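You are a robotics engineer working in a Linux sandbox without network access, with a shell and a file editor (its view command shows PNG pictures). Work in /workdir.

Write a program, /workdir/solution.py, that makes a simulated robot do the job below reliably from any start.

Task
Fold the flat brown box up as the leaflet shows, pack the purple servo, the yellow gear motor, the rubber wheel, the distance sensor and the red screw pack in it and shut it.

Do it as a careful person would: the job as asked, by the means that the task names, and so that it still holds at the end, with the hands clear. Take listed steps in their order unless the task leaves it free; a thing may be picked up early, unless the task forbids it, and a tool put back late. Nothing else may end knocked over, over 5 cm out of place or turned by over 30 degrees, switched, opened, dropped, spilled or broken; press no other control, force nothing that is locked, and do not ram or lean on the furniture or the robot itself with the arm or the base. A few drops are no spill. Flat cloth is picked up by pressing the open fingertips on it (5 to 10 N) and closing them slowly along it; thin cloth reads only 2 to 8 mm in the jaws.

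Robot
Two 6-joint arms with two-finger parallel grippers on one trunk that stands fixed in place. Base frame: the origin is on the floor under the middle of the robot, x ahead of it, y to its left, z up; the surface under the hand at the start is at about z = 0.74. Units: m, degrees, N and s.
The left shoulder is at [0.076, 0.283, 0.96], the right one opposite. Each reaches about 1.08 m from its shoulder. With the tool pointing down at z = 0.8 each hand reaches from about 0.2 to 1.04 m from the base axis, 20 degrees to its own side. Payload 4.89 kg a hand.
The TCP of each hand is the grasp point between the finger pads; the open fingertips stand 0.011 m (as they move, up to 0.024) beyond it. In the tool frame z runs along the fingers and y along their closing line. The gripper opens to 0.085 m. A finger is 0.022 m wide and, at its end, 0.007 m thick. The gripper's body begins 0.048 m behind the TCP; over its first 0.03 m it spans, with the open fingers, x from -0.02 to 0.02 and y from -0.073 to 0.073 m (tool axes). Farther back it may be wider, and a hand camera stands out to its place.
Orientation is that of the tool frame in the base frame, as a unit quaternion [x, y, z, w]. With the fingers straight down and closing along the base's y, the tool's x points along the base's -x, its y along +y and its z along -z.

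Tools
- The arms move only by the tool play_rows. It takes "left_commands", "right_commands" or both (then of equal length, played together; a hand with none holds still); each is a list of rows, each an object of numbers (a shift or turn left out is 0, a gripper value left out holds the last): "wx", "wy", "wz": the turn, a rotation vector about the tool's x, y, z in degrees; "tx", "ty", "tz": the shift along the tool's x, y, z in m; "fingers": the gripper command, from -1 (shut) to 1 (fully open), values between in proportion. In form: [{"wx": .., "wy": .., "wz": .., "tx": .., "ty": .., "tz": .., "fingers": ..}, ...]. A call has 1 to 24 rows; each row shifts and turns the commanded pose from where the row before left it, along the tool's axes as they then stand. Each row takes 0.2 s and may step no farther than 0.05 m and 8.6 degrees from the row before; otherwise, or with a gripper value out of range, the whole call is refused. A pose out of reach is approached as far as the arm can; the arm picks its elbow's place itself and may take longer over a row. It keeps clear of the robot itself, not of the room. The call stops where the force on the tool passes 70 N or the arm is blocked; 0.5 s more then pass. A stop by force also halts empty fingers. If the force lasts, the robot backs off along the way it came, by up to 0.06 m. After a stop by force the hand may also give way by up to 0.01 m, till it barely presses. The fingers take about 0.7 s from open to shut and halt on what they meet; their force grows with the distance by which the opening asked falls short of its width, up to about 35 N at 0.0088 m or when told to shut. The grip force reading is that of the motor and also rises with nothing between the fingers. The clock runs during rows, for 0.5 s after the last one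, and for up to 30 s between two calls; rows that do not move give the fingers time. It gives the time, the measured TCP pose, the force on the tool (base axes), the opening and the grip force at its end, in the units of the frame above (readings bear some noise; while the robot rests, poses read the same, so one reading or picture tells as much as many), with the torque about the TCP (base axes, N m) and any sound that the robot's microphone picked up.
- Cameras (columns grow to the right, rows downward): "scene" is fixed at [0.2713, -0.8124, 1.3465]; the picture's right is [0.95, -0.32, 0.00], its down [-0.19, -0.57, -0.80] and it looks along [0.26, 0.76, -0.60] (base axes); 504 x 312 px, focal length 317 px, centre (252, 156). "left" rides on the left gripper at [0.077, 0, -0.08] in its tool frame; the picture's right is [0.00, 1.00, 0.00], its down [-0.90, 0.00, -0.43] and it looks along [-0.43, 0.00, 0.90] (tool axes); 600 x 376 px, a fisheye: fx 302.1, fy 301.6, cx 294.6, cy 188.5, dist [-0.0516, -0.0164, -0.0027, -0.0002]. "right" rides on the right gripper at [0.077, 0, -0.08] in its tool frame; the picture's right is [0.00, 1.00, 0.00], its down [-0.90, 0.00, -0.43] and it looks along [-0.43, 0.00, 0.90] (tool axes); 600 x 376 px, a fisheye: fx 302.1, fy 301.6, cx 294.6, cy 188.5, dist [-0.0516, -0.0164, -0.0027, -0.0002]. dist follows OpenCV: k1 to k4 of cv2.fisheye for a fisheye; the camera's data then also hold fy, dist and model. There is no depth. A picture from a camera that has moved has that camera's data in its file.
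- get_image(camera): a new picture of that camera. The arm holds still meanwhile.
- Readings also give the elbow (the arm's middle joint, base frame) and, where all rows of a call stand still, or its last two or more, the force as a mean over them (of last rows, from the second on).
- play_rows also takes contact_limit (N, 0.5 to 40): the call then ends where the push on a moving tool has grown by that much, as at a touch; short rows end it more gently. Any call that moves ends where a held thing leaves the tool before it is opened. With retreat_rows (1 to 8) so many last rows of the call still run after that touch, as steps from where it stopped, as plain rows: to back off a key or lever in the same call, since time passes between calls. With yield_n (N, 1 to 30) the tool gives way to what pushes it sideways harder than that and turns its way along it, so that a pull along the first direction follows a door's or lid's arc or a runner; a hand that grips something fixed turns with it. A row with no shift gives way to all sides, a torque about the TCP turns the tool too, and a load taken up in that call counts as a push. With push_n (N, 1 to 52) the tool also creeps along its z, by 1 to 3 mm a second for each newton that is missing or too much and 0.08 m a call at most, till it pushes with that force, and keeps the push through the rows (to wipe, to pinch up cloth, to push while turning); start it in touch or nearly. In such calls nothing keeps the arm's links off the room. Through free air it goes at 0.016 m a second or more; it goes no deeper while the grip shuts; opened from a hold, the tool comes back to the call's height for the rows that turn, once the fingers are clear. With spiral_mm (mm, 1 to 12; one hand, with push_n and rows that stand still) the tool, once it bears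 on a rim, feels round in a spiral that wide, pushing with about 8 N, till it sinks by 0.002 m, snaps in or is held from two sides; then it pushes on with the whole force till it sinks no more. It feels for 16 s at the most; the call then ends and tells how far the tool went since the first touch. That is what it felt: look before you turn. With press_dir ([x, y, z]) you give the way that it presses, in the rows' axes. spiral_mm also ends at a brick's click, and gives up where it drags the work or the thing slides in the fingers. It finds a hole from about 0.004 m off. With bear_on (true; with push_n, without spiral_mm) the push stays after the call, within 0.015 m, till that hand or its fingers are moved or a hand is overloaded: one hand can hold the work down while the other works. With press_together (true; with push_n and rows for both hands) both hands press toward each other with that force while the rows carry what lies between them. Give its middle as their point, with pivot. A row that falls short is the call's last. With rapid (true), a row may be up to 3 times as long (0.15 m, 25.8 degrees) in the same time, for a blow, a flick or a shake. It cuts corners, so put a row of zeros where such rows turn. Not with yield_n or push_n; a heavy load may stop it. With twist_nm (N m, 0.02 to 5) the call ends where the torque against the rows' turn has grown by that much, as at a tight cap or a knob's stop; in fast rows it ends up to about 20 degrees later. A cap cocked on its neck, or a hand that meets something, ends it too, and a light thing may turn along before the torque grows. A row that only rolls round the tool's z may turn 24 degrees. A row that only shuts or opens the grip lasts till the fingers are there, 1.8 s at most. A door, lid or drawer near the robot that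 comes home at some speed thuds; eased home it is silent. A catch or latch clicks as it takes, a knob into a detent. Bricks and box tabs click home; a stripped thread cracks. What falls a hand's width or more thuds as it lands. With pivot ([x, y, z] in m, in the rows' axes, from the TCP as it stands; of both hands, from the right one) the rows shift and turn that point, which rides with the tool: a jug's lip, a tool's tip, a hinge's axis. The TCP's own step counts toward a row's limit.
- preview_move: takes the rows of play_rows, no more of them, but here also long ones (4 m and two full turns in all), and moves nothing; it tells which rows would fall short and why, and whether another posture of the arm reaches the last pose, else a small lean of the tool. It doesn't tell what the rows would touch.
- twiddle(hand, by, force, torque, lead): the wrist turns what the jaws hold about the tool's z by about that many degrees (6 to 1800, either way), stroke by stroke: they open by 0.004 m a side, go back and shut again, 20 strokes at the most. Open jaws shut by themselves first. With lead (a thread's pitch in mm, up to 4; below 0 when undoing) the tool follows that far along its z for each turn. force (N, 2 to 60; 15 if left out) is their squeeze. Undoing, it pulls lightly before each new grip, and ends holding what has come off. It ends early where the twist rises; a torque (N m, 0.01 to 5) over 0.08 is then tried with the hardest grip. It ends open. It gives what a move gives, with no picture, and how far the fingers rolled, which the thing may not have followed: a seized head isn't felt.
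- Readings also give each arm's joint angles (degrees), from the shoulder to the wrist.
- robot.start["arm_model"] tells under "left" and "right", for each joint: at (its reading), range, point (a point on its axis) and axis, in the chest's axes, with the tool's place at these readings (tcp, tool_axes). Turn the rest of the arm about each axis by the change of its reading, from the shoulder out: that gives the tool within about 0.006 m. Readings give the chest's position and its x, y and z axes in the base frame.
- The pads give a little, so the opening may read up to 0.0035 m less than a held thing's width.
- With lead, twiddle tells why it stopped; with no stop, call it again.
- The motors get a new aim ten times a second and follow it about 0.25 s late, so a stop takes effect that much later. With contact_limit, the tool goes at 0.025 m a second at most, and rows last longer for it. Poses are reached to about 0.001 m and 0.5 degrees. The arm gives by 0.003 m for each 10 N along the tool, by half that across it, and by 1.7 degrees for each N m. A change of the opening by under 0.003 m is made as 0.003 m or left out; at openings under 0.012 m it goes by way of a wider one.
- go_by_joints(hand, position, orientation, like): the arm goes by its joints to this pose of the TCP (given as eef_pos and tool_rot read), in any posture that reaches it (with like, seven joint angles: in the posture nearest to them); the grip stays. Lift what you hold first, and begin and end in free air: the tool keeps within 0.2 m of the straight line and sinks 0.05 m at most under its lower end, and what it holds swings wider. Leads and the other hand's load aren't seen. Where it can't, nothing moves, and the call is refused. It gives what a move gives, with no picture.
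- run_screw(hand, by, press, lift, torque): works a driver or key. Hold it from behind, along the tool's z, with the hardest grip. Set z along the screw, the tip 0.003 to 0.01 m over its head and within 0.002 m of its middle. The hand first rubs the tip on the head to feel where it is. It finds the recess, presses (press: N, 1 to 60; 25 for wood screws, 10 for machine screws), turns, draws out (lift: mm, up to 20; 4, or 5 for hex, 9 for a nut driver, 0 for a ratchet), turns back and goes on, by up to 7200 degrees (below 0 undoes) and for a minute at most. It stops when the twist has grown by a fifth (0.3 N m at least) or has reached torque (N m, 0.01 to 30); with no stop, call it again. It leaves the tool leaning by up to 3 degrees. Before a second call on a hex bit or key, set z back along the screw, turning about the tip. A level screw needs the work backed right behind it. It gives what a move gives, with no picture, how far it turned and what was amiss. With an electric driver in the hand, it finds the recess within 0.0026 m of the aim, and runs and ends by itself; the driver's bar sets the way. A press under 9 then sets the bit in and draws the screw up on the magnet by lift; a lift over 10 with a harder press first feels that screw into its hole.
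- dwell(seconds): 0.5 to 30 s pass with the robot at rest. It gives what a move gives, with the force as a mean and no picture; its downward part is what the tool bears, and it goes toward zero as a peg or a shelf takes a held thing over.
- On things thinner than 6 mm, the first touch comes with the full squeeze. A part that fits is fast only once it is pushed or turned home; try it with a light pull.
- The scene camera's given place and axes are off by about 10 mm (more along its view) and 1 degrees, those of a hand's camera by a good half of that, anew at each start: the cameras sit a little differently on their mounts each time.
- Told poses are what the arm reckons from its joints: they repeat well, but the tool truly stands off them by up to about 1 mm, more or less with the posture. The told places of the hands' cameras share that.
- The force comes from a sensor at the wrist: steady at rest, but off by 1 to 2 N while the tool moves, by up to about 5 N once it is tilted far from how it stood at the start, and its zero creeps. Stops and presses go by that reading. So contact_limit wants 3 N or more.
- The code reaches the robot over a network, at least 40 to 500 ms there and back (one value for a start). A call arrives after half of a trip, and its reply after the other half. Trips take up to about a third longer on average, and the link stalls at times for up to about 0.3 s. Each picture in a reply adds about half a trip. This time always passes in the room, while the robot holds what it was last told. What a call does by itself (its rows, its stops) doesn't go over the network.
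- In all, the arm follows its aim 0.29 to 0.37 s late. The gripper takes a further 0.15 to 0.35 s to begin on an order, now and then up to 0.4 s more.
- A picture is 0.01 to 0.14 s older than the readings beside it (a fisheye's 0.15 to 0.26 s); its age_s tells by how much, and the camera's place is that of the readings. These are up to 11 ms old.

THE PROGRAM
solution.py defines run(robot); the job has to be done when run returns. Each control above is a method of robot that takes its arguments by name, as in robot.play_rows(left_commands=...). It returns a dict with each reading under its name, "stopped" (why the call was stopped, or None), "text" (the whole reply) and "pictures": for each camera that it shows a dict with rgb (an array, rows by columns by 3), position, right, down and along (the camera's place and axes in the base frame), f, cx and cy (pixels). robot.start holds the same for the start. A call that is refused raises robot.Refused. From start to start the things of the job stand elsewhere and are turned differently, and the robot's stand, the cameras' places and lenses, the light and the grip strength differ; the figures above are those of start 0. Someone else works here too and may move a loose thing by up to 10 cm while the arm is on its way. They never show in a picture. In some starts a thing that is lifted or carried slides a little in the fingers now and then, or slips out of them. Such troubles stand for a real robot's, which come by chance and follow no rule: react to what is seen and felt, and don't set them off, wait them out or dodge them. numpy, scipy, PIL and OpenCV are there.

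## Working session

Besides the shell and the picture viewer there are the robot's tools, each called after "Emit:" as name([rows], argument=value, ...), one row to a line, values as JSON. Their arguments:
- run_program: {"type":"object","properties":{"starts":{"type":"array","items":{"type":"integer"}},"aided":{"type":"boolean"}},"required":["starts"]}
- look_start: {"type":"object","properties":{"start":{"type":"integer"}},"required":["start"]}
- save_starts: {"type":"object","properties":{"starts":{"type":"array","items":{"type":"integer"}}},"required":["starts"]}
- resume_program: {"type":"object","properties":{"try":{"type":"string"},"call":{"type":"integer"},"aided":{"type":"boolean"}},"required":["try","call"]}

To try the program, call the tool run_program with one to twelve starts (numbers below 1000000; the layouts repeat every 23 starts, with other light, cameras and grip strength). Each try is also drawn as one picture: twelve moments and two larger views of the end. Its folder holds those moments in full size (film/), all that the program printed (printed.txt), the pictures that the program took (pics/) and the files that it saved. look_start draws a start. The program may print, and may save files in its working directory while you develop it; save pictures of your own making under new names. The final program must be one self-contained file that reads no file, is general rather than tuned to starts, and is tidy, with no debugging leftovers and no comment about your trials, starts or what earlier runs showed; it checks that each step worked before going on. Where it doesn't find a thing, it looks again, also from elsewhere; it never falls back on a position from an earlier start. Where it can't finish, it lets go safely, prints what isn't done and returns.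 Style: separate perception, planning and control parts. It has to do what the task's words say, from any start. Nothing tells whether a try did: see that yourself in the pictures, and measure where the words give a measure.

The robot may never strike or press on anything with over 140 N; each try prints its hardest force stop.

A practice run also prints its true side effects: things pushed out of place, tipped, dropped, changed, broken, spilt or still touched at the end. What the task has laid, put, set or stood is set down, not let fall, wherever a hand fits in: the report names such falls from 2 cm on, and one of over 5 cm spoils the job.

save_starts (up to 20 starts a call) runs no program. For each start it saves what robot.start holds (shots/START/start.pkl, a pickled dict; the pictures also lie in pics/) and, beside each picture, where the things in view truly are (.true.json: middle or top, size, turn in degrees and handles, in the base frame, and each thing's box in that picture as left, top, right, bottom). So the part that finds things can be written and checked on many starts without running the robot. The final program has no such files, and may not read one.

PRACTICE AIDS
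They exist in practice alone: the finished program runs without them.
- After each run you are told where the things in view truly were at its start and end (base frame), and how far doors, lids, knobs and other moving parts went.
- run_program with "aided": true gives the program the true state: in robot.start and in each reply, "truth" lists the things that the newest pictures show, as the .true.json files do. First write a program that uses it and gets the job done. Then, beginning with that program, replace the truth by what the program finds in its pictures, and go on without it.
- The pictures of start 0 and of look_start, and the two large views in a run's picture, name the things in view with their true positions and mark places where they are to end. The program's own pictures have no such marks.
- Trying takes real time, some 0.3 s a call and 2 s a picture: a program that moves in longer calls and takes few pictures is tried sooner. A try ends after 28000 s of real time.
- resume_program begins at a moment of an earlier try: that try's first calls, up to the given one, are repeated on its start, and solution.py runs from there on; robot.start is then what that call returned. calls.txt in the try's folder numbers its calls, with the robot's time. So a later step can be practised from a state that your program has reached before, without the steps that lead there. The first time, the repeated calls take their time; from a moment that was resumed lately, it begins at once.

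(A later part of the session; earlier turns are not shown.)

Emit:
run_program(starts=[300,301,302,303,304,305,306,307,308,309,310,311], aided=false)

```text
start 300: the program ran to its end; ended at 1098 s after 555 calls; force stops 0; side effects: none; picture: runs/072_start300/film.png
truly, at the start (base frame, m): flat brown box middle [0.432, -0.228, 0.741], turned -176.0 degrees; purple servo middle [0.319, 0.013, 0.75], turned -12.0 degrees; flat brown box inside top [0.432, -0.23, 0.743], turned -176.0 degrees; yellow gear motor middle [0.402, 0.032, 0.749], turned -97.0 degrees; rubber wheel middle [0.552, 0.039, 0.749], turned 135.0 degrees; distance sensor middle [0.652, -0.05, 0.749], turned -29.0 degrees; red screw pack middle [0.643, -0.203, 0.749], turned -178.0 degrees; flat brown box left lid wing middle [0.549, -0.445, 0.741], turned to 0.0 degrees (shut 90.0, open 0.0); flat brown box lid middle [0.446, -0.449, 0.741], turned to 0.0 degrees (shut 90.0, open 0.0); flat brown box left back ear middle [0.552, -0.333, 0.741], turned to 0.0 degrees (shut 90.0, open 0.0); flat brown box back wall middle [0.439, -0.341, 0.741], turned to -0.0 degrees (shut 90.0, open 0.0); door lever middle [0.972, 0.312, 1.021], turned to -0.0 degrees (shut 0.0, open 40.0); flat brown box lid flap middle [0.453, -0.552, 0.741], turned to 0.0 degrees (shut 90.0, open 0.0); box leaflet middle [0.782, -0.47, 0.873], turned -84.0 degrees; flat brown box right lid wing middle [0.344, -0.459, 0.741], turned to 0.0 degrees (shut 90.0, open 0.0); flat brown box left side middle [0.545, -0.22, 0.741], turned to -0.0 degrees (shut 90.0, open 0.0)
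truly, at the end (base frame, m): 
truly, parts that move: flat brown box left lid wing turns from 90 (shut) to 0 (open) degrees: 0 at the start, 0 to 169.6 on the way, 88.2 at the end; flat brown box lid turns from 90 (shut) to 0 (open) degrees: 0 at the start, -0.4 to 91.4 on the way, 91.4 at the end; flat brown box left back ear turns from 90 (shut) to 0 (open) degrees: 0 at the start, -39.7 to 167.5 on the way, 90 at the end; flat brown box back wall turns from 90 (shut) to 0 (open) degrees: -0 at the start, -0.2 to 90.5 on the way, 90.4 at the end; door lever turns from 0 (shut) to 40 (open) degrees: -0 at the start, -0 to -0 on the way, -0 at the end; flat brown box lid flap turns from 90 (shut) to 0 (open) degrees: 0 at the start, 0 to 134 on the way, 88.9 at the end; flat brown box right lid wing turns from 90 (shut) to 0 (open) degrees: 0 at the start, 0 to 167.3 on the way, 88 at the end; flat brown box left side turns from 90 (shut) to 0 (open) degrees: -0 at the start, -0 to 151.2 on the way, 89.4 at the end
The box is folded, packed and shut.

start 301: the program ran to its end; ended at 1215 s after 558 calls; force stops 0; side effects: none; picture: runs/072_start301/film.png
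truly, at the start (base frame, m): flat brown box middle [0.632, -0.138, 0.741], turned -123.0 degrees; purple servo middle [0.573, 0.095, 0.75], turned 143.0 degrees; flat brown box inside top [0.634, -0.139, 0.743], turned -123.0 degrees; yellow gear motor middle [0.389, -0.02, 0.749], turned 55.0 degrees; rubber wheel middle [0.444, 0.041, 0.749], turned -108.0 degrees; distance sensor middle [0.752, 0.115, 0.749], turned 61.0 degrees; red screw pack middle [0.625, 0.193, 0.749], turned -120.0 degrees; flat brown box right side middle [0.57, -0.233, 0.741], turned to -0.0 degrees (shut 90.0, open 0.0); flat brown box right back ear middle [0.664, -0.295, 0.741], turned to 0.0 degrees (shut 90.0, open 0.0); flat brown box back wall middle [0.727, -0.201, 0.741], turned to -0.0 degrees (shut 90.0, open 0.0); flat brown box right front ear middle [0.476, -0.171, 0.741], turned to -0.0 degrees (shut 90.0, open 0.0); flat brown box front wall middle [0.538, -0.076, 0.741], turned to -0.0 degrees (shut 90.0, open 0.0); flat brown box right lid wing middle [0.763, -0.348, 0.741], turned to 0.0 degrees (shut 90.0, open 0.0); flat brown box lid middle [0.817, -0.26, 0.741], turned to 0.0 degrees (shut 90.0, open 0.0); flat brown box left side middle [0.694, -0.044, 0.741], turned to -0.0 degrees (shut 90.0, open 0.0); flat brown box left back ear middle [0.788, -0.106, 0.741], turned to 0.0 degrees (shut 90.0, open 0.0)
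truly, at the end (base frame, m): door lever middle [0.644, 0.589, 1.021], turned to -0.0 degrees (shut 0.0, open 40.0); door middle [0.44, 0.793, 0.999], turned to 0.0 degrees (shut 0.0, open 100.0)
truly, parts that move: flat brown box right side turns from 90 (shut) to 0 (open) degrees: -0 at the start, -0 to 160.5 on the way, 89.4 at the end; flat brown box right back ear turns from 90 (shut) to 0 (open) degrees: 0 at the start, -74.3 to 170.7 on the way, 89.8 at the end; flat brown box back wall turns from 90 (shut) to 0 (open) degrees: -0 at the start, -0.2 to 90.5 on the way, 90.3 at the end; flat brown box right front ear turns from 90 (shut) to 0 (open) degrees: -0 at the start, -74.4 to 142.4 on the way, 89.6 at the end; flat brown box front wall turns from 90 (shut) to 0 (open) degrees: -0 at the start, -0 to 90 on the way, 89.5 at the end; flat brown box right lid wing turns from 90 (shut) to 0 (open) degrees: 0 at the start, 0 to 172 on the way, 90.3 at the end; flat brown box lid turns from 90 (shut) to 0 (open) degrees: 0 at the start, -0.2 to 91.6 on the way, 91.6 at the end; flat brown box left side turns from 90 (shut) to 0 (open) degrees: -0 at the start, -0 to 152.9 on the way, 89.4 at the end
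The box is folded, packed and shut.

start 302: the program ran to its end; ended at 1182 s after 549 calls; force stops 0; side effects: none; picture: runs/072_start302/film.png
truly, at the start (base frame, m): flat brown box middle [0.437, -0.19, 0.741], turned 160.0 degrees; purple servo middle [0.299, 0.079, 0.75], turned -141.0 degrees; flat brown box inside top [0.437, -0.191, 0.743], turned 160.0 degrees; yellow gear motor middle [0.526, 0.159, 0.749], turned 7.0 degrees; rubber wheel middle [0.384, 0.111, 0.749], turned -125.0 degrees; distance sensor middle [0.684, -0.036, 0.749], turned -44.0 degrees; red screw pack middle [0.616, 0.077, 0.749], turned -167.0 degrees; box leaflet middle [0.786, -0.393, 0.873], turned -94.0 degrees; door lever middle [0.972, 0.361, 1.021], turned to -0.0 degrees (shut 0.0, open 40.0); flat brown box left side middle [0.544, -0.228, 0.741], turned to -0.0 degrees (shut 90.0, open 0.0); flat brown box left back ear middle [0.505, -0.334, 0.741], turned to 0.0 degrees (shut 90.0, open 0.0); flat brown box left front ear middle [0.582, -0.123, 0.741], turned to -0.0 degrees (shut 90.0, open 0.0); flat brown box back wall middle [0.399, -0.296, 0.741], turned to -0.0 degrees (shut 90.0, open 0.0); flat brown box left lid wing middle [0.457, -0.436, 0.741], turned to 0.0 degrees (shut 90.0, open 0.0); flat brown box front wall middle [0.476, -0.083, 0.741], turned to -0.0 degrees (shut 90.0, open 0.0); flat brown box inner wall middle [0.496, -0.028, 0.741], turned to -0.0 degrees (shut 90.0, open 0.0)
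truly, at the end (base frame, m): 
truly, parts that move: door lever turns from 0 (shut) to 40 (open) degrees: -0 at the start, -0 to -0 on the way, -0 at the end; flat brown box left side turns from 90 (shut) to 0 (open) degrees: -0 at the start, -0 to 152.6 on the way, 89.4 at the end; flat brown box left back ear turns from 90 (shut) to 0 (open) degrees: 0 at the start, -44.6 to 170.5 on the way, 89.8 at the end; flat brown box left front ear turns from 90 (shut) to 0 (open) degrees: -0 at the start, -44.7 to 144.8 on the way, 89.6 at the end; flat brown box back wall turns from 90 (shut) to 0 (open) degrees: -0 at the start, -0.2 to 90.5 on the way, 90.2 at the end; flat brown box left lid wing turns from 90 (shut) to 0 (open) degrees: 0 at the start, 0 to 169.6 on the way, 88.7 at the end; flat brown box front wall turns from 90 (shut) to 0 (open) degrees: -0 at the start, -0 to 91.8 on the way, 89.5 at the end; flat brown box inner wall turns from 90 (shut) to 0 (open) degrees: -0 at the start, -0 to 108.8 on the way, 96.8 at the end
The box is folded, packed and shut.

start 303: the program ran to its end; ended at 1143 s after 503 calls; force stops 0; side effects: none; picture: runs/072_start303/film.png
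truly, at the start (base frame, m): flat brown box middle [0.739, -0.155, 0.741], turned 168.0 degrees; purple servo middle [0.604, 0.093, 0.75], turned -44.0 degrees; flat brown box inside top [0.738, -0.157, 0.743], turned 168.0 degrees; yellow gear motor middle [0.983, -0.015, 0.749], turned 12.0 degrees; rubber wheel middle [0.709, 0.099, 0.749], turned -69.0 degrees; distance sensor middle [0.938, -0.117, 0.749], turned -22.0 degrees; red screw pack middle [0.782, 0.116, 0.749], turned -60.0 degrees; flat brown box right back ear middle [0.604, -0.241, 0.741], turned to 0.0 degrees (shut 90.0, open 0.0); flat brown box back wall middle [0.714, -0.266, 0.741], turned to -0.0 degrees (shut 90.0, open 0.0); flat brown box right side middle [0.628, -0.131, 0.741], turned to -0.0 degrees (shut 90.0, open 0.0); flat brown box right lid wing middle [0.59, -0.353, 0.741], turned to 0.0 degrees (shut 90.0, open 0.0); flat brown box lid middle [0.691, -0.371, 0.741], turned to 0.0 degrees (shut 90.0, open 0.0); flat brown box left back ear middle [0.825, -0.29, 0.741], turned to 0.0 degrees (shut 90.0, open 0.0); flat brown box left lid wing middle [0.79, -0.397, 0.741], turned to 0.0 degrees (shut 90.0, open 0.0); flat brown box left side middle [0.849, -0.18, 0.741], turned to -0.0 degrees (shut 90.0, open 0.0); flat brown box right front ear middle [0.652, -0.021, 0.741], turned to -0.0 degrees (shut 90.0, open 0.0)
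truly, at the end (base frame, m): flat brown box middle [0.7, -0.178, 0.741], turned 169.0 degrees; purple servo middle [0.735, -0.226, 0.753], turned -101.0 degrees; flat brown box inside top [0.699, -0.18, 0.743], turned 169.0 degrees; yellow gear motor middle [1.048, -0.036, 0.749], turned 1.0 degrees; rubber wheel middle [0.709, 0.099, 0.749], turned -69.0 degrees; distance sensor middle [0.938, -0.117, 0.749], turned -22.0 degrees; red screw pack middle [0.782, 0.116, 0.749], turned -60.0 degrees; flat brown box lid flap middle [0.658, -0.384, 0.928], turned to 52.6 degrees (shut 90.0, open 0.0); flat brown box right lid wing middle [0.588, -0.318, 0.852], turned to 88.9 degrees (shut 90.0, open 0.0); flat brown box lid middle [0.665, -0.349, 0.839], turned to 26.5 degrees (shut 90.0, open 0.0)
truly, parts that move: flat brown box right back ear turns from 90 (shut) to 0 (open) degrees: 0 at the start, -70.8 to 168.1 on the way, 88.4 at the end; flat brown box back wall turns from 90 (shut) to 0 (open) degrees: -0 at the start, -0.2 to 88.4 on the way, 31.5 at the end; flat brown box right side turns from 90 (shut) to 0 (open) degrees: -0 at the start, -0 to 160.2 on the way, 88.8 at the end; flat brown box right lid wing turns from 90 (shut) to 0 (open) degrees: 0 at the start, 0 to 168.4 on the way, 88.9 at the end; flat brown box lid turns from 90 (shut) to 0 (open) degrees: 0 at the start, -0.3 to 50.3 on the way, 26.5 at the end; flat brown box left back ear turns from 90 (shut) to 0 (open) degrees: 0 at the start, -36.5 to 169.9 on the way, 92 at the end; flat brown box left lid wing turns from 90 (shut) to 0 (open) degrees: 0 at the start, 0 to 172 on the way, 90.8 at the end; flat brown box left side turns from 90 (shut) to 0 (open) degrees: -0 at the start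, -0 to 150.3 on the way, 88.8 at the end
Not done, as no hand has room to take the yellow gear motor: pack the yellow gear motor; pack the rubber wheel; pack the distance sensor; pack the red screw pack; shut the lid

start 304: the program ran to its end; ended at 1267 s after 530 calls; force stops 0; side effects: none; picture: runs/072_start304/film.png
truly, at the start (base frame, m): flat brown box middle [0.46, -0.107, 0.741], turned 175.0 degrees; purple servo middle [0.454, 0.155, 0.75], turned 118.0 degrees; flat brown box inside top [0.46, -0.108, 0.743], turned 175.0 degrees; yellow gear motor middle [0.686, 0.105, 0.749], turned 116.0 degrees; rubber wheel middle [0.651, -0.064, 0.749], turned 118.0 degrees; distance sensor middle [0.569, 0.145, 0.749], turned -106.0 degrees; red screw pack middle [0.767, 0.035, 0.749], turned 118.0 degrees; flat brown box left back ear middle [0.562, -0.229, 0.741], turned to 0.0 degrees (shut 90.0, open 0.0); flat brown box left lid wing middle [0.541, -0.34, 0.741], turned to 0.0 degrees (shut 90.0, open 0.0); flat brown box back wall middle [0.45, -0.219, 0.741], turned to -0.0 degrees (shut 90.0, open 0.0); flat brown box lid middle [0.439, -0.327, 0.741], turned to 0.0 degrees (shut 90.0, open 0.0); flat brown box left side middle [0.573, -0.117, 0.741], turned to -0.0 degrees (shut 90.0, open 0.0); box leaflet middle [0.829, -0.309, 0.873], turned -95.0 degrees; flat brown box lid flap middle [0.429, -0.43, 0.741], turned to 0.0 degrees (shut 90.0, open 0.0); flat brown box right lid wing middle [0.337, -0.321, 0.741], turned to 0.0 degrees (shut 90.0, open 0.0); flat brown box right back ear middle [0.337, -0.208, 0.741], turned to 0.0 degrees (shut 90.0, open 0.0)
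truly, at the end (base frame, m): flat brown box middle [0.446, -0.079, 0.741], turned 176.0 degrees
truly, parts that move: flat brown box left back ear turns from 90 (shut) to 0 (open) degrees: 0 at the start, -39.2 to 169.2 on the way, 89.4 at the end; flat brown box left lid wing turns from 90 (shut) to 0 (open) degrees: 0 at the start, 0 to 168.4 on the way, 89.4 at the end; flat brown box back wall turns from 90 (shut) to 0 (open) degrees: -0 at the start, -0.2 to 90.5 on the way, 87.5 at the end; flat brown box lid turns from 90 (shut) to 0 (open) degrees: 0 at the start, -0.2 to 91.5 on the way, 90.7 at the end; flat brown box left side turns from 90 (shut) to 0 (open) degrees: -0 at the start, -0 to 151 on the way, 89.4 at the end; flat brown box lid flap turns from 90 (shut) to 0 (open) degrees: 0 at the start, 0 to 134.2 on the way, 88.7 at the end; flat brown box right lid wing turns from 90 (shut) to 0 (open) degrees: 0 at the start, 0 to 168.7 on the way, 89.3 at the end; flat brown box right back ear turns from 90 (shut) to 0 (open) degrees: 0 at the start, -77.2 to 170 on the way, 90 at the end
The box is folded, packed and shut.

start 305: the program ran to its end; ended at 1582 s after 641 calls; force stops 0; side effects: none; picture: runs/072_start305/film.png
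truly, at the start (base frame, m): flat brown box middle [0.364, -0.032, 0.741], turned 175.0 degrees; purple servo middle [0.323, 0.213, 0.75], turned 119.0 degrees; flat brown box inside top [0.364, -0.033, 0.743], turned 175.0 degrees; yellow gear motor middle [0.414, 0.222, 0.749], turned -1.0 degrees; rubber wheel middle [0.62, 0.165, 0.749], turned -113.0 degrees; distance sensor middle [0.545, 0.166, 0.749], turned -15.0 degrees; red screw pack middle [0.615, -0.037, 0.749], turned -104.0 degrees; flat brown box left back ear middle [0.467, -0.154, 0.741], turned to 0.0 degrees (shut 90.0, open 0.0); flat brown box left side middle [0.477, -0.042, 0.741], turned to -0.0 degrees (shut 90.0, open 0.0); flat brown box left lid wing middle [0.446, -0.265, 0.741], turned to 0.0 degrees (shut 90.0, open 0.0); box leaflet middle [0.805, -0.186, 0.873], turned -91.0 degrees; flat brown box back wall middle [0.354, -0.144, 0.741], turned to -0.0 degrees (shut 90.0, open 0.0); flat brown box lid middle [0.344, -0.252, 0.741], turned to 0.0 degrees (shut 90.0, open 0.0); flat brown box left front ear middle [0.487, 0.07, 0.741], turned to -0.0 degrees (shut 90.0, open 0.0); flat brown box lid flap middle [0.335, -0.355, 0.741], turned to 0.0 degrees (shut 90.0, open 0.0); flat brown box front wall middle [0.374, 0.081, 0.741], turned to -0.0 degrees (shut 90.0, open 0.0)
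truly, at the end (base frame, m): flat brown box inside top [0.381, 0.028, 0.743], turned -179.0 degrees
truly, parts that move: flat brown box left back ear turns from 90 (shut) to 0 (open) degrees: 0 at the start, -45.2 to 169.9 on the way, 90 at the end; flat brown box left side turns from 90 (shut) to 0 (open) degrees: -0 at the start, -0 to 152.8 on the way, 89.2 at the end; flat brown box left lid wing turns from 90 (shut) to 0 (open) degrees: 0 at the start, 0 to 172 on the way, 91.4 at the end; flat brown box back wall turns from 90 (shut) to 0 (open) degrees: -0 at the start, -0.2 to 90.5 on the way, 90.3 at the end; flat brown box lid turns from 90 (shut) to 0 (open) degrees: 0 at the start, -0.3 to 89.6 on the way, 89.6 at the end; flat brown box left front ear turns from 90 (shut) to 0 (open) degrees: -0 at the start, -45.3 to 141.8 on the way, 89.6 at the end; flat brown box lid flap turns from 90 (shut) to 0 (open) degrees: 0 at the start, 0 to 133.4 on the way, 90.6 at the end; flat brown box front wall turns from 90 (shut) to 0 (open) degrees: -0 at the start, -0 to 90 on the way, 89.5 at the end
The box is folded, packed and shut.

start 306: the program ran to its end; ended at 1225 s after 542 calls; force stops 0; side effects: none; picture: runs/072_start306/film.png
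truly, at the start (base frame, m): flat brown box middle [0.494, -0.219, 0.741], turned 171.0 degrees; purple servo middle [0.347, 0.114, 0.75], turned 153.0 degrees; flat brown box inside top [0.493, -0.22, 0.743], turned 171.0 degrees; yellow gear motor middle [0.431, 0.072, 0.749], turned -85.0 degrees; rubber wheel middle [0.577, 0.1, 0.749], turned 137.0 degrees; distance sensor middle [0.662, 0.107, 0.749], turned 122.0 degrees; red screw pack middle [0.68, -0.009, 0.749], turned -166.0 degrees; flat brown box left side middle [0.605, -0.236, 0.741], turned to -0.0 degrees (shut 90.0, open 0.0); flat brown box left back ear middle [0.588, -0.347, 0.741], turned to 0.0 degrees (shut 90.0, open 0.0); flat brown box back wall middle [0.476, -0.331, 0.741], turned to -0.0 degrees (shut 90.0, open 0.0); box leaflet middle [0.828, -0.413, 0.873], turned -81.0 degrees; flat brown box left front ear middle [0.622, -0.124, 0.741], turned to -0.0 degrees (shut 90.0, open 0.0); flat brown box inner wall middle [0.52, -0.048, 0.741], turned to -0.0 degrees (shut 90.0, open 0.0); flat brown box left lid wing middle [0.561, -0.456, 0.741], turned to 0.0 degrees (shut 90.0, open 0.0); flat brown box front wall middle [0.511, -0.107, 0.741], turned to -0.0 degrees (shut 90.0, open 0.0); flat brown box wall top middle [0.515, -0.077, 0.741], turned to -0.0 degrees (shut 90.0, open 0.0)
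truly, at the end (base frame, m): 
truly, parts that move: flat brown box left side turns from 90 (shut) to 0 (open) degrees: -0 at the start, -0 to 151 on the way, 89.4 at the end; flat brown box left back ear turns from 90 (shut) to 0 (open) degrees: 0 at the start, -39.4 to 169.6 on the way, 90 at the end; flat brown box back wall turns from 90 (shut) to 0 (open) degrees: -0 at the start, -0.2 to 90.5 on the way, 90.3 at the end; flat brown box left front ear turns from 90 (shut) to 0 (open) degrees: -0 at the start, -39.4 to 145.7 on the way, 89.6 at the end; flat brown box inner wall turns from 90 (shut) to 0 (open) degrees: -0 at the start, -0 to 108.2 on the way, 96.1 at the end; flat brown box left lid wing turns from 90 (shut) to 0 (open) degrees: 0 at the start, 0 to 169.5 on the way, 89.5 at the end; flat brown box front wall turns from 90 (shut) to 0 (open) degrees: -0 at the start, -0 to 91.1 on the way, 89.5 at the end; flat brown box wall top turns from 90 (shut) to 0 (open) degrees: -0 at the start, -0 to 130.6 on the way, 83 at the end
The box is folded, packed and shut.

start 307: the program ran to its end; ended at 1361 s after 560 calls; force stops 0; side effects: none; picture: runs/072_start307/film.png
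truly, at the start (base frame, m): flat brown box middle [0.439, -0.162, 0.741], turned 157.0 degrees; purple servo middle [0.355, 0.093, 0.75], turned 132.0 degrees; flat brown box inside top [0.439, -0.164, 0.743], turned 157.0 degrees; yellow gear motor middle [0.698, 0.088, 0.749], turned -170.0 degrees; rubber wheel middle [0.478, 0.092, 0.749], turned -9.0 degrees; distance sensor middle [0.554, 0.143, 0.749], turned -68.0 degrees; red screw pack middle [0.684, 0.007, 0.749], turned 21.0 degrees; box leaflet middle [0.713, -0.357, 0.873], turned -98.0 degrees; flat brown box left side middle [0.543, -0.207, 0.741], turned to -0.0 degrees (shut 90.0, open 0.0); flat brown box left front ear middle [0.588, -0.104, 0.741], turned to -0.0 degrees (shut 90.0, open 0.0); flat brown box left back ear middle [0.498, -0.31, 0.741], turned to 0.0 degrees (shut 90.0, open 0.0); flat brown box front wall middle [0.484, -0.058, 0.741], turned to -0.0 degrees (shut 90.0, open 0.0); flat brown box back wall middle [0.394, -0.266, 0.741], turned to -0.0 degrees (shut 90.0, open 0.0); flat brown box wall top middle [0.496, -0.031, 0.741], turned to -0.0 degrees (shut 90.0, open 0.0); flat brown box inner wall middle [0.508, -0.004, 0.741], turned to -0.0 degrees (shut 90.0, open 0.0); flat brown box left lid wing middle [0.444, -0.409, 0.741], turned to 0.0 degrees (shut 90.0, open 0.0)
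truly, at the end (base frame, m): 
truly, parts that move: flat brown box left side turns from 90 (shut) to 0 (open) degrees: -0 at the start, -0 to 152.6 on the way, 89.7 at the end; flat brown box left front ear turns from 90 (shut) to 0 (open) degrees: -0 at the start, -45.1 to 140 on the way, 89.6 at the end; flat brown box left back ear turns from 90 (shut) to 0 (open) degrees: 0 at the start, -45 to 170.9 on the way, 90 at the end; flat brown box front wall turns from 90 (shut) to 0 (open) degrees: -0 at the start, -0 to 90.4 on the way, 89.5 at the end; flat brown box back wall turns from 90 (shut) to 0 (open) degrees: -0 at the start, -0.2 to 90.5 on the way, 87.6 at the end; flat brown box wall top turns from 90 (shut) to 0 (open) degrees: -0 at the start, -0 to 127.4 on the way, 83 at the end; flat brown box inner wall turns from 90 (shut) to 0 (open) degrees: -0 at the start, -0 to 109.1 on the way, 96.2 at the end; flat brown box left lid wing turns from 90 (shut) to 0 (open) degrees: 0 at the start, 0 to 172 on the way, 91.7 at the end
The box is folded, packed and shut.

start 308: the program ran to its end; ended at 1051 s after 520 calls; force stops 0; side effects: none; picture: runs/072_start308/film.png
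truly, at the start (base frame, m): flat brown box middle [0.449, -0.128, 0.741], turned -174.0 degrees; purple servo middle [0.331, 0.21, 0.75], turned -54.0 degrees; flat brown box inside top [0.449, -0.129, 0.743], turned -174.0 degrees; yellow gear motor middle [0.604, 0.075, 0.749], turned 154.0 degrees; rubber wheel middle [0.312, 0.073, 0.749], turned 165.0 degrees; distance sensor middle [0.451, 0.136, 0.749], turned -159.0 degrees; red screw pack middle [0.661, -0.015, 0.749], turned -1.0 degrees; flat brown box left side middle [0.562, -0.117, 0.741], turned to -0.0 degrees (shut 90.0, open 0.0); flat brown box left back ear middle [0.572, -0.229, 0.741], turned to 0.0 degrees (shut 90.0, open 0.0); flat brown box back wall middle [0.46, -0.24, 0.741], turned to -0.0 degrees (shut 90.0, open 0.0); flat brown box left front ear middle [0.551, -0.005, 0.741], turned to -0.0 degrees (shut 90.0, open 0.0); flat brown box front wall middle [0.438, -0.015, 0.741], turned to -0.0 degrees (shut 90.0, open 0.0); box leaflet middle [0.729, -0.348, 0.873], turned -87.0 degrees; flat brown box wall top middle [0.435, 0.015, 0.741], turned to -0.0 degrees (shut 90.0, open 0.0); flat brown box left lid wing middle [0.573, -0.341, 0.741], turned to 0.0 degrees (shut 90.0, open 0.0); door lever middle [0.972, 0.461, 1.021], turned to -0.0 degrees (shut 0.0, open 40.0)
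truly, at the end (base frame, m): 
truly, parts that move: flat brown box left side turns from 90 (shut) to 0 (open) degrees: -0 at the start, -0 to 152 on the way, 89.7 at the end; flat brown box left back ear turns from 90 (shut) to 0 (open) degrees: 0 at the start, -42.8 to 171.3 on the way, 89.8 at the end; flat brown box back wall turns from 90 (shut) to 0 (open) degrees: -0 at the start, -0.2 to 90.5 on the way, 90.3 at the end; flat brown box left front ear turns from 90 (shut) to 0 (open) degrees: -0 at the start, -42.9 to 144.7 on the way, 89.6 at the end; flat brown box front wall turns from 90 (shut) to 0 (open) degrees: -0 at the start, -0 to 89.9 on the way, 89.5 at the end; flat brown box wall top turns from 90 (shut) to 0 (open) degrees: -0 at the start, -0 to 128 on the way, 84.4 at the end; flat brown box left lid wing turns from 90 (shut) to 0 (open) degrees: 0 at the start, 0 to 172 on the way, 89.7 at the end; door lever turns from 0 (shut) to 40 (open) degrees: -0 at the start, -0 to -0 on the way, -0 at the end
The box is folded, packed and shut.

start 309: the program ran to its end; ended at 1052 s after 546 calls; force stops 0; side effects: none; picture: runs/072_start309/film.png
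truly, at the start (base frame, m): flat brown box middle [0.322, -0.077, 0.741], turned 179.0 degrees; purple servo middle [0.274, 0.184, 0.75], turned 111.0 degrees; flat brown box inside top [0.322, -0.078, 0.743], turned 179.0 degrees; yellow gear motor middle [0.432, 0.153, 0.749], turned 166.0 degrees; rubber wheel middle [0.536, 0.118, 0.749], turned -12.0 degrees; distance sensor middle [0.527, 0.188, 0.749], turned 56.0 degrees; red screw pack middle [0.612, 0.099, 0.749], turned 82.0 degrees; box leaflet middle [0.699, -0.22, 0.873], turned -74.0 degrees; door lever middle [0.922, 0.461, 1.021], turned to -0.0 degrees (shut 0.0, open 40.0); flat brown box left side middle [0.436, -0.078, 0.741], turned to -0.0 degrees (shut 90.0, open 0.0); flat brown box left back ear middle [0.434, -0.19, 0.741], turned to 0.0 degrees (shut 90.0, open 0.0); flat brown box left front ear middle [0.436, 0.035, 0.741], turned to -0.0 degrees (shut 90.0, open 0.0); door middle [0.922, 0.75, 0.999], turned to 0.0 degrees (shut 0.0, open 100.0); flat brown box left lid wing middle [0.423, -0.302, 0.741], turned to 0.0 degrees (shut 90.0, open 0.0); flat brown box back wall middle [0.321, -0.19, 0.741], turned to -0.0 degrees (shut 90.0, open 0.0); flat brown box front wall middle [0.323, 0.037, 0.741], turned to -0.0 degrees (shut 90.0, open 0.0)
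truly, at the end (base frame, m): 
truly, parts that move: door lever turns from 0 (shut) to 40 (open) degrees: -0 at the start, -0 to -0 on the way, -0 at the end; flat brown box left side turns from 90 (shut) to 0 (open) degrees: -0 at the start, -0 to 153.5 on the way, 89.5 at the end; flat brown box left back ear turns from 90 (shut) to 0 (open) degrees: 0 at the start, -47.6 to 168.1 on the way, 90 at the end; flat brown box left front ear turns from 90 (shut) to 0 (open) degrees: -0 at the start, -47.6 to 143.4 on the way, 89.6 at the end; door turns from 0 (shut) to 100 (open) degrees: 0 at the start, 0 to 0 on the way, 0 at the end; flat brown box left lid wing turns from 90 (shut) to 0 (open) degrees: 0 at the start, 0 to 169.2 on the way, 88 at the end; flat brown box back wall turns from 90 (shut) to 0 (open) degrees: -0 at the start, -0.2 to 90.5 on the way, 90 at the end; flat brown box front wall turns from 90 (shut) to 0 (open) degrees: -0 at the start, -0 to 90.3 on the way, 89.5 at the end
The box is folded, packed and shut.

start 310: the program ran to its end; ended at 1112 s after 528 calls; force stops 0; side effects: none; picture: runs/072_start310/film.png
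truly, at the start (base frame, m): flat brown box middle [0.4, -0.16, 0.741], turned -178.0 degrees; purple servo middle [0.317, 0.118, 0.75], turned -63.0 degrees; flat brown box inside top [0.4, -0.161, 0.743], turned -178.0 degrees; yellow gear motor middle [0.473, 0.101, 0.749], turned 174.0 degrees; rubber wheel middle [0.602, -0.039, 0.749], turned -151.0 degrees; distance sensor middle [0.46, 0.175, 0.749], turned -20.0 degrees; red screw pack middle [0.62, 0.137, 0.749], turned 42.0 degrees; door lever middle [0.922, 0.411, 1.021], turned to -0.0 degrees (shut 0.0, open 40.0); flat brown box left side middle [0.513, -0.156, 0.741], turned to -0.0 degrees (shut 90.0, open 0.0); flat brown box left front ear middle [0.509, -0.043, 0.741], turned to -0.0 degrees (shut 90.0, open 0.0); flat brown box left back ear middle [0.516, -0.268, 0.741], turned to 0.0 degrees (shut 90.0, open 0.0); door middle [0.922, 0.7, 0.999], turned to 0.0 degrees (shut 0.0, open 100.0); box leaflet middle [0.708, -0.365, 0.873], turned -76.0 degrees; flat brown box front wall middle [0.396, -0.046, 0.741], turned to -0.0 degrees (shut 90.0, open 0.0); flat brown box back wall middle [0.404, -0.273, 0.741], turned to -0.0 degrees (shut 90.0, open 0.0); flat brown box wall top middle [0.395, -0.016, 0.741], turned to -0.0 degrees (shut 90.0, open 0.0)
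truly, at the end (base frame, m): box leaflet middle [0.708, -0.365, 0.873], turned -76.0 degrees
truly, parts that move: door lever turns from 0 (shut) to 40 (open) degrees: -0 at the start, -0 to -0 on the way, -0 at the end; flat brown box left side turns from 90 (shut) to 0 (open) degrees: -0 at the start, -0 to 150.9 on the way, 89.3 at the end; flat brown box left front ear turns from 90 (shut) to 0 (open) degrees: -0 at the start, -38.7 to 140.9 on the way, 89.6 at the end; flat brown box left back ear turns from 90 (shut) to 0 (open) degrees: 0 at the start, -38.7 to 167.9 on the way, 89.8 at the end; door turns from 0 (shut) to 100 (open) degrees: 0 at the start, 0 to 0 on the way, 0 at the end; flat brown box front wall turns from 90 (shut) to 0 (open) degrees: -0 at the start, -0 to 90.6 on the way, 89.5 at the end; flat brown box back wall turns from 90 (shut) to 0 (open) degrees: -0 at the start, -0.2 to 90.5 on the way, 90.3 at the end; flat brown box wall top turns from 90 (shut) to 0 (open) degrees: -0 at the start, -0 to 130.5 on the way, 82.3 at the end
The box is folded, packed and shut.

start 311: the program ran to its end; ended at 1175 s after 542 calls; force stops 0; side effects: none; picture: runs/072_start311/film.png
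truly, at the start (base frame, m): flat brown box middle [0.438, -0.157, 0.741], turned 165.0 degrees; purple servo middle [0.497, 0.144, 0.75], turned -21.0 degrees; flat brown box inside top [0.437, -0.158, 0.743], turned 165.0 degrees; yellow gear motor middle [0.709, -0.033, 0.749], turned 47.0 degrees; rubber wheel middle [0.599, 0.062, 0.749], turned 18.0 degrees; distance sensor middle [0.617, 0.17, 0.749], turned -25.0 degrees; red screw pack middle [0.691, 0.053, 0.749], turned -166.0 degrees; flat brown box left side middle [0.547, -0.185, 0.741], turned to -0.0 degrees (shut 90.0, open 0.0); flat brown box left back ear middle [0.519, -0.294, 0.741], turned to 0.0 degrees (shut 90.0, open 0.0); flat brown box left front ear middle [0.575, -0.076, 0.741], turned to -0.0 degrees (shut 90.0, open 0.0); flat brown box back wall middle [0.409, -0.266, 0.741], turned to -0.0 degrees (shut 90.0, open 0.0); box leaflet middle [0.827, -0.313, 0.873], turned -86.0 degrees; flat brown box front wall middle [0.466, -0.047, 0.741], turned to -0.0 degrees (shut 90.0, open 0.0); flat brown box left lid wing middle [0.48, -0.4, 0.741], turned to 0.0 degrees (shut 90.0, open 0.0); flat brown box wall top middle [0.474, -0.018, 0.741], turned to -0.0 degrees (shut 90.0, open 0.0); flat brown box inner wall middle [0.481, 0.01, 0.741], turned to -0.0 degrees (shut 90.0, open 0.0)
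truly, at the end (base frame, m): 
truly, parts that move: flat brown box left side turns from 90 (shut) to 0 (open) degrees: -0 at the start, -0 to 150.7 on the way, 89.3 at the end; flat brown box left back ear turns from 90 (shut) to 0 (open) degrees: 0 at the start, -37.9 to 168.7 on the way, 89.8 at the end; flat brown box left front ear turns from 90 (shut) to 0 (open) degrees: -0 at the start, -37.9 to 143.3 on the way, 89.6 at the end; flat brown box back wall turns from 90 (shut) to 0 (open) degrees: -0 at the start, -0.2 to 90.5 on the way, 90.3 at the end; flat brown box front wall turns from 90 (shut) to 0 (open) degrees: -0 at the start, -0 to 90.5 on the way, 89.5 at the end; flat brown box left lid wing turns from 90 (shut) to 0 (open) degrees: 0 at the start, 0 to 170.3 on the way, 89.1 at the end; flat brown box wall top turns from 90 (shut) to 0 (open) degrees: -0 at the start, -0 to 125.8 on the way, 82.8 at the end; flat brown box inner wall turns from 90 (shut) to 0 (open) degrees: -0 at the start, -0 to 105.6 on the way, 96.3 at the end
The box is folded, packed and shut.
```

View /workdir/runs/072_start303/film.png

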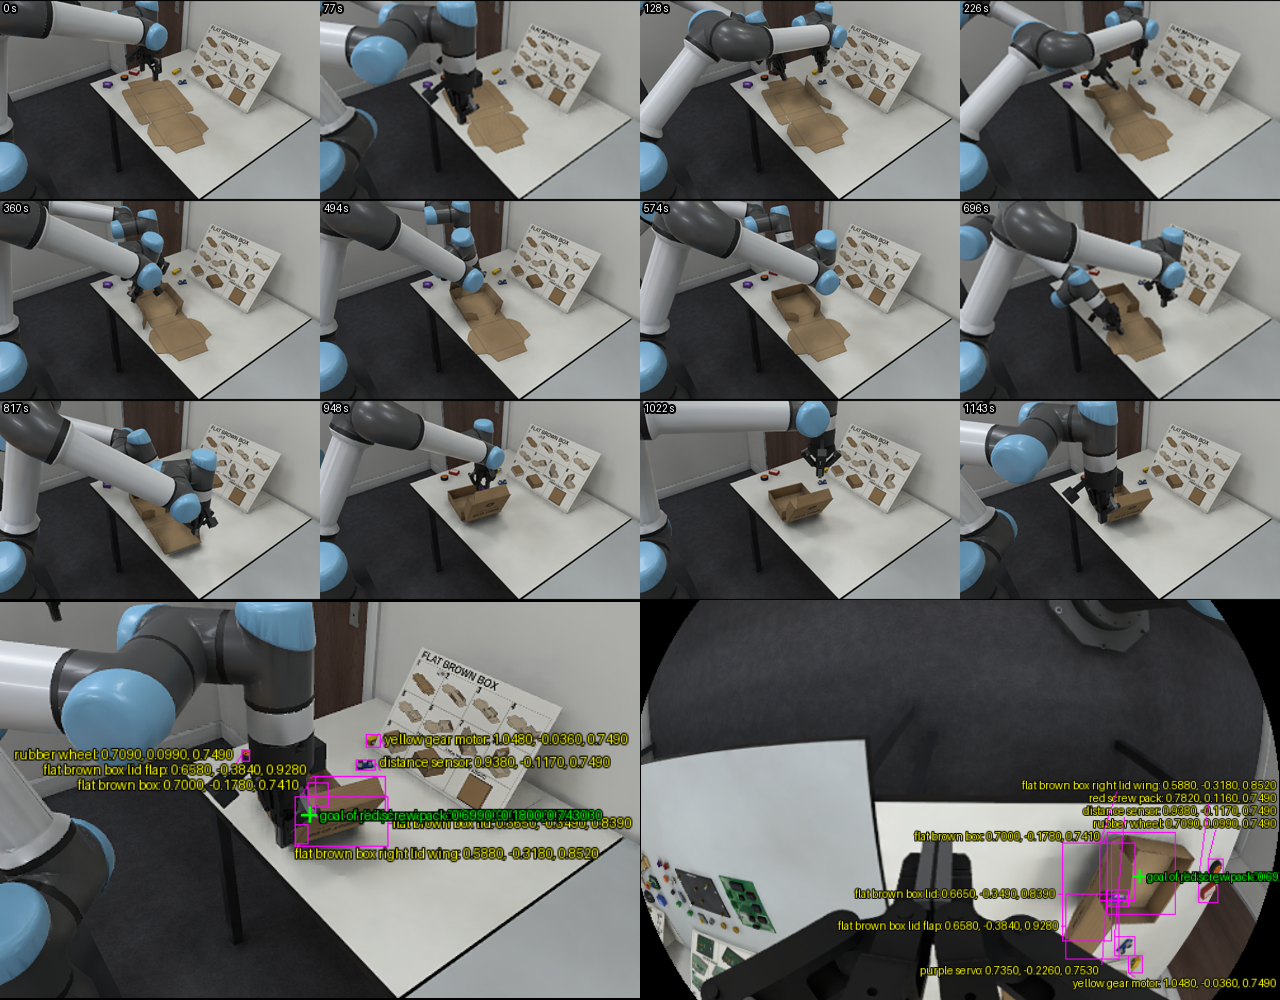

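View /workdir/runs/072_start304/film.png

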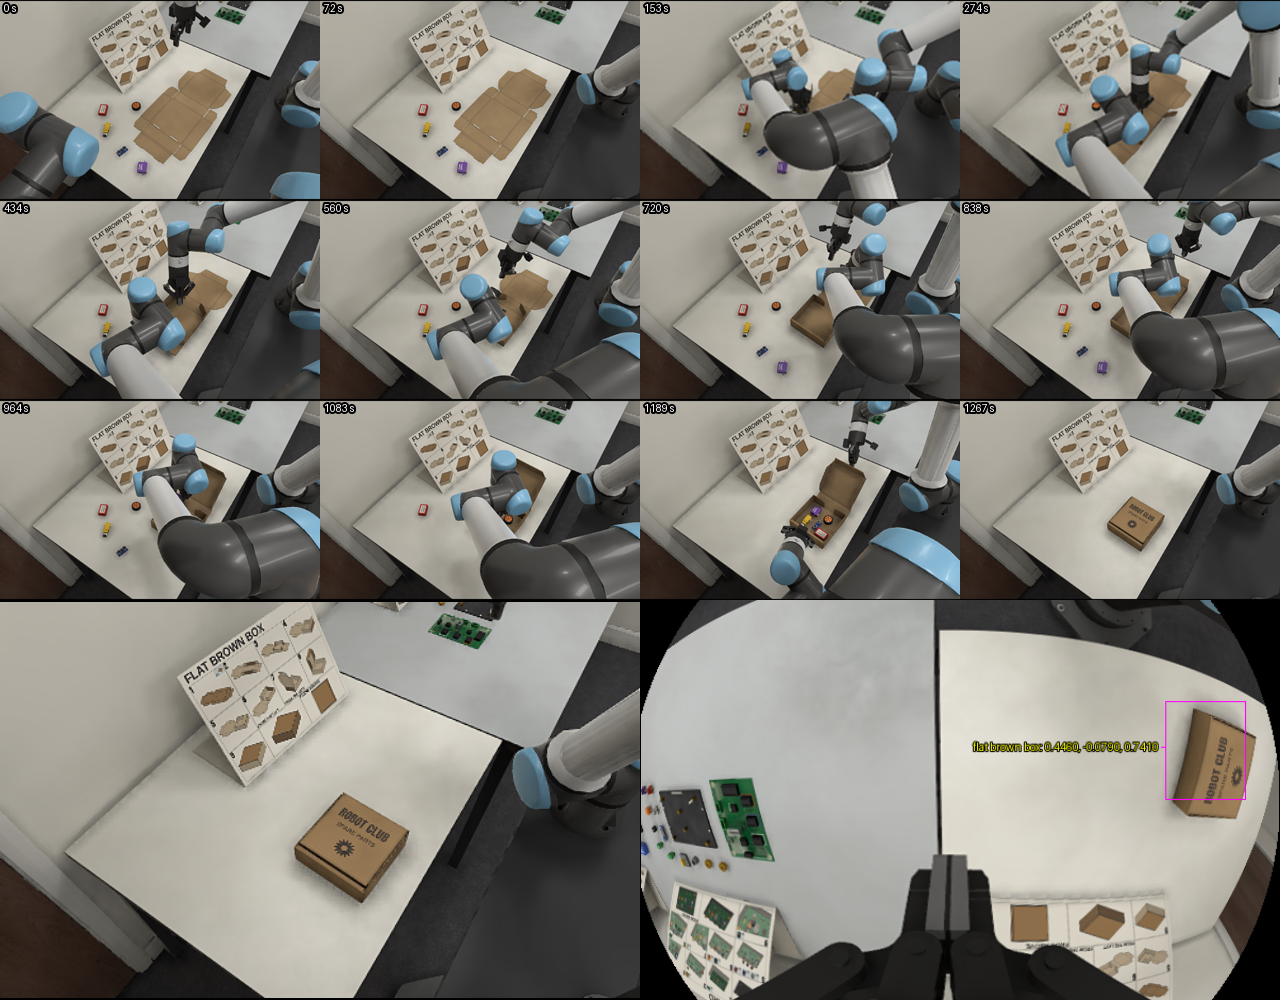

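```bash
cd /workdir/runs; ls 072_start303 072_start303/film; ls 072_start303/pics | tail -5; tail -60 072_start303/calls.txt | cut -c1-200; df -h /workdir | tail -1
```

```text
072_start303:
calls.txt
film
film.png
pics
printed.txt
solution.py

072_start303/film:
00_0s.png
01_77s.png
02_128s.png
03_226s.png
04_360s.png
05_494s.png
06_574s.png
07_696s.png
08_817s.png
09_948s.png
10_1022s.png
11_1143s.png
533_right.png
536_left.json
536_left.png
537_right.json
537_right.png
444 1004.3 s play_rows
445 1004.7 s get_image
446 1005.3 s get_image
447 1009.3 s play_rows
448 1012.6 s play_rows
449 1012.9 s get_image
450 1013.4 s get_image
451 1022.2 s get_image
452 1026.4 s play_rows
453 1030.0 s play_rows
454 1030.4 s get_image
455 1030.9 s get_image
456 1033.4 s play_rows
457 1035.6 s play_rows
458 1035.9 s get_image
459 1036.4 s get_image
460 1042.0 s play_rows
461 1044.2 s play_rows
462 1044.5 s get_image
463 1045.0 s get_image
464 1049.3 s play_rows
465 1052.5 s play_rows
466 1052.8 s get_image
467 1053.3 s get_image
468 1062.8 s get_image
469 1067.0 s play_rows
470 1070.6 s play_rows
471 1071.0 s get_image
472 1071.5 s get_image
473 1073.9 s play_rows
474 1076.1 s play_rows
475 1076.5 s get_image
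476 1077.1 s get_image
477 1082.8 s play_rows
478 1085.0 s play_rows
479 1085.3 s get_image
480 1085.8 s get_image
481 1090.0 s play_rows
482 1093.3 s play_rows
483 1093.6 s get_image
484 1094.2 s get_image
485 1101.8 s get_image
486 1106.0 s play_rows
487 1109.6 s play_rows
488 1110.0 s get_image
489 1110.5 s get_image
490 1112.9 s play_rows
491 1115.1 s play_rows
492 1115.4 s get_image
493 1116.0 s get_image
494 1121.0 s play_rows
495 1123.2 s play_rows
496 1123.5 s get_image
497 1124.1 s get_image
498 1128.3 s play_rows
499 1131.5 s play_rows
500 1131.8 s get_image
501 1132.3 s get_image
502 1140.3 s play_rows
503 1143.1 s play_rows
/dev/vda        252G  4.5G   77G   6% /
```

```bash
cd /workdir/runs; python3 - <<'EOF'
import cv2, glob, numpy as np, json
ims=[]
for s in (300,304,307,305):
    d=f'072_start{s}/pics/'
    fs=sorted(glob.glob(d+'*.png'), key=lambda f:int(f.split('/')[-1].split('_')[0]))[-3:]
    print(fs)
    row=[cv2.resize(cv2.imread(f),(600,376)) for f in fs]
    ims.append(np.hstack(row))
cv2.imwrite('/tmp/m.png',np.vstack(ims))
EOF
for d in 068_* 069_* 071*; do echo $d $(tail -4 $d/log.txt | cut -c1-260 | tr '\n' '|'); done | head -8
```

```text
['072_start300/pics/583_scene.png', '072_start300/pics/584_left.png', '072_start300/pics/585_right.png']
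['072_start304/pics/564_scene.png', '072_start304/pics/565_left.png', '072_start304/pics/566_right.png']
['072_start307/pics/594_scene.png', '072_start307/pics/595_left.png', '072_start307/pics/596_right.png']
['072_start305/pics/678_scene.png', '072_start305/pics/679_left.png', '072_start305/pics/680_right.png']
068_start150 #539 1222s bw=91/90 l=93/92 e0.4,-2.1,0.1| 540 l 24r -210.3,552.7,330.8 F -1,-1,0 g0.0 | 541 l 1r -210.3,552.5,330.9 F -1,-1,0 g0.0 | 542 r 12r 17.6,-461.8,330.5 F -0,0,-0 g0.0 |
068_start151 #610 box moved 15 e-0.6,-2.2,-0.0|#610 1196s bw=89/90 l=93/91 e-0.6,-2.2,-0.0| 611 l 20r -82.7,533.5,328.9 F -0,-0,0 g0.0 | 612 r 13r -21.3,-505.0,331.3 F 0,-1,-0 g0.0 |
068_start152 #543 box moved 16 e1.1,-1.4,-0.1|#543 1044s bw=87/88 l=93/92 e1.1,-1.4,-0.1| 544 l 12r 11.0,560.0,330.3 F -0,-0,-0 g0.0 | 545 r 13r -150.4,-467.3,328.6 F 1,1,-0 g0.0 |
068_start153 #600 box moved 18 e0.9,0.4,0.3|#600 1199s bw=90/90 l=93/90 e0.9,0.4,0.3| 601 l 13r -12.5,571.5,330.7 F 0,-1,0 g0.0 | 602 r 13r -75.4,-465.7,330.4 F 0,-0,1 g0.0 |
068_start154 #531 box moved 17 e0.1,-0.9,0.1|#531 1051s bw=91/90 l=92/90 e0.1,-0.9,0.1| 532 l 21r -99.3,484.3,329.5 F -0,-0,-1 g0.0 | 533 r 14r 94.3,-537.4,331.0 F -0,-0,0 g0.0 |
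068_start155 #545 box moved 18 e-0.4,0.1,0.2|#545 1193s bw=91/90 l=93/92 e-0.4,0.1,0.2| 546 l 22r -87.0,524.1,330.8 F -0,-1,-0 g0.0 | 547 r 13r 94.8,-500.0,330.4 F -0,1,-1 g0.0 |
068_start171 #628 box moved 20 e-0.0,0.1,0.0|#628 1313s bw=87/87 l=92/90 e-0.0,0.1,0.0| 629 l 21r 68.1,484.7,329.2 F -0,-0,-0 g0.0 | 630 r 15r 18.2,-554.4,329.8 F -0,0,0 g0.0 |
068_start202 #649 box moved 0 e0.1,0.9,-0.1|#649 TROUBLE the arms have no room for it| 650 l 11r 749.9,103.8,331.5 F -0,-0,0 g24.8 | 651 r 10r -278.2,253.8,329.9 F -2,-0,-0 g42.8 |
```

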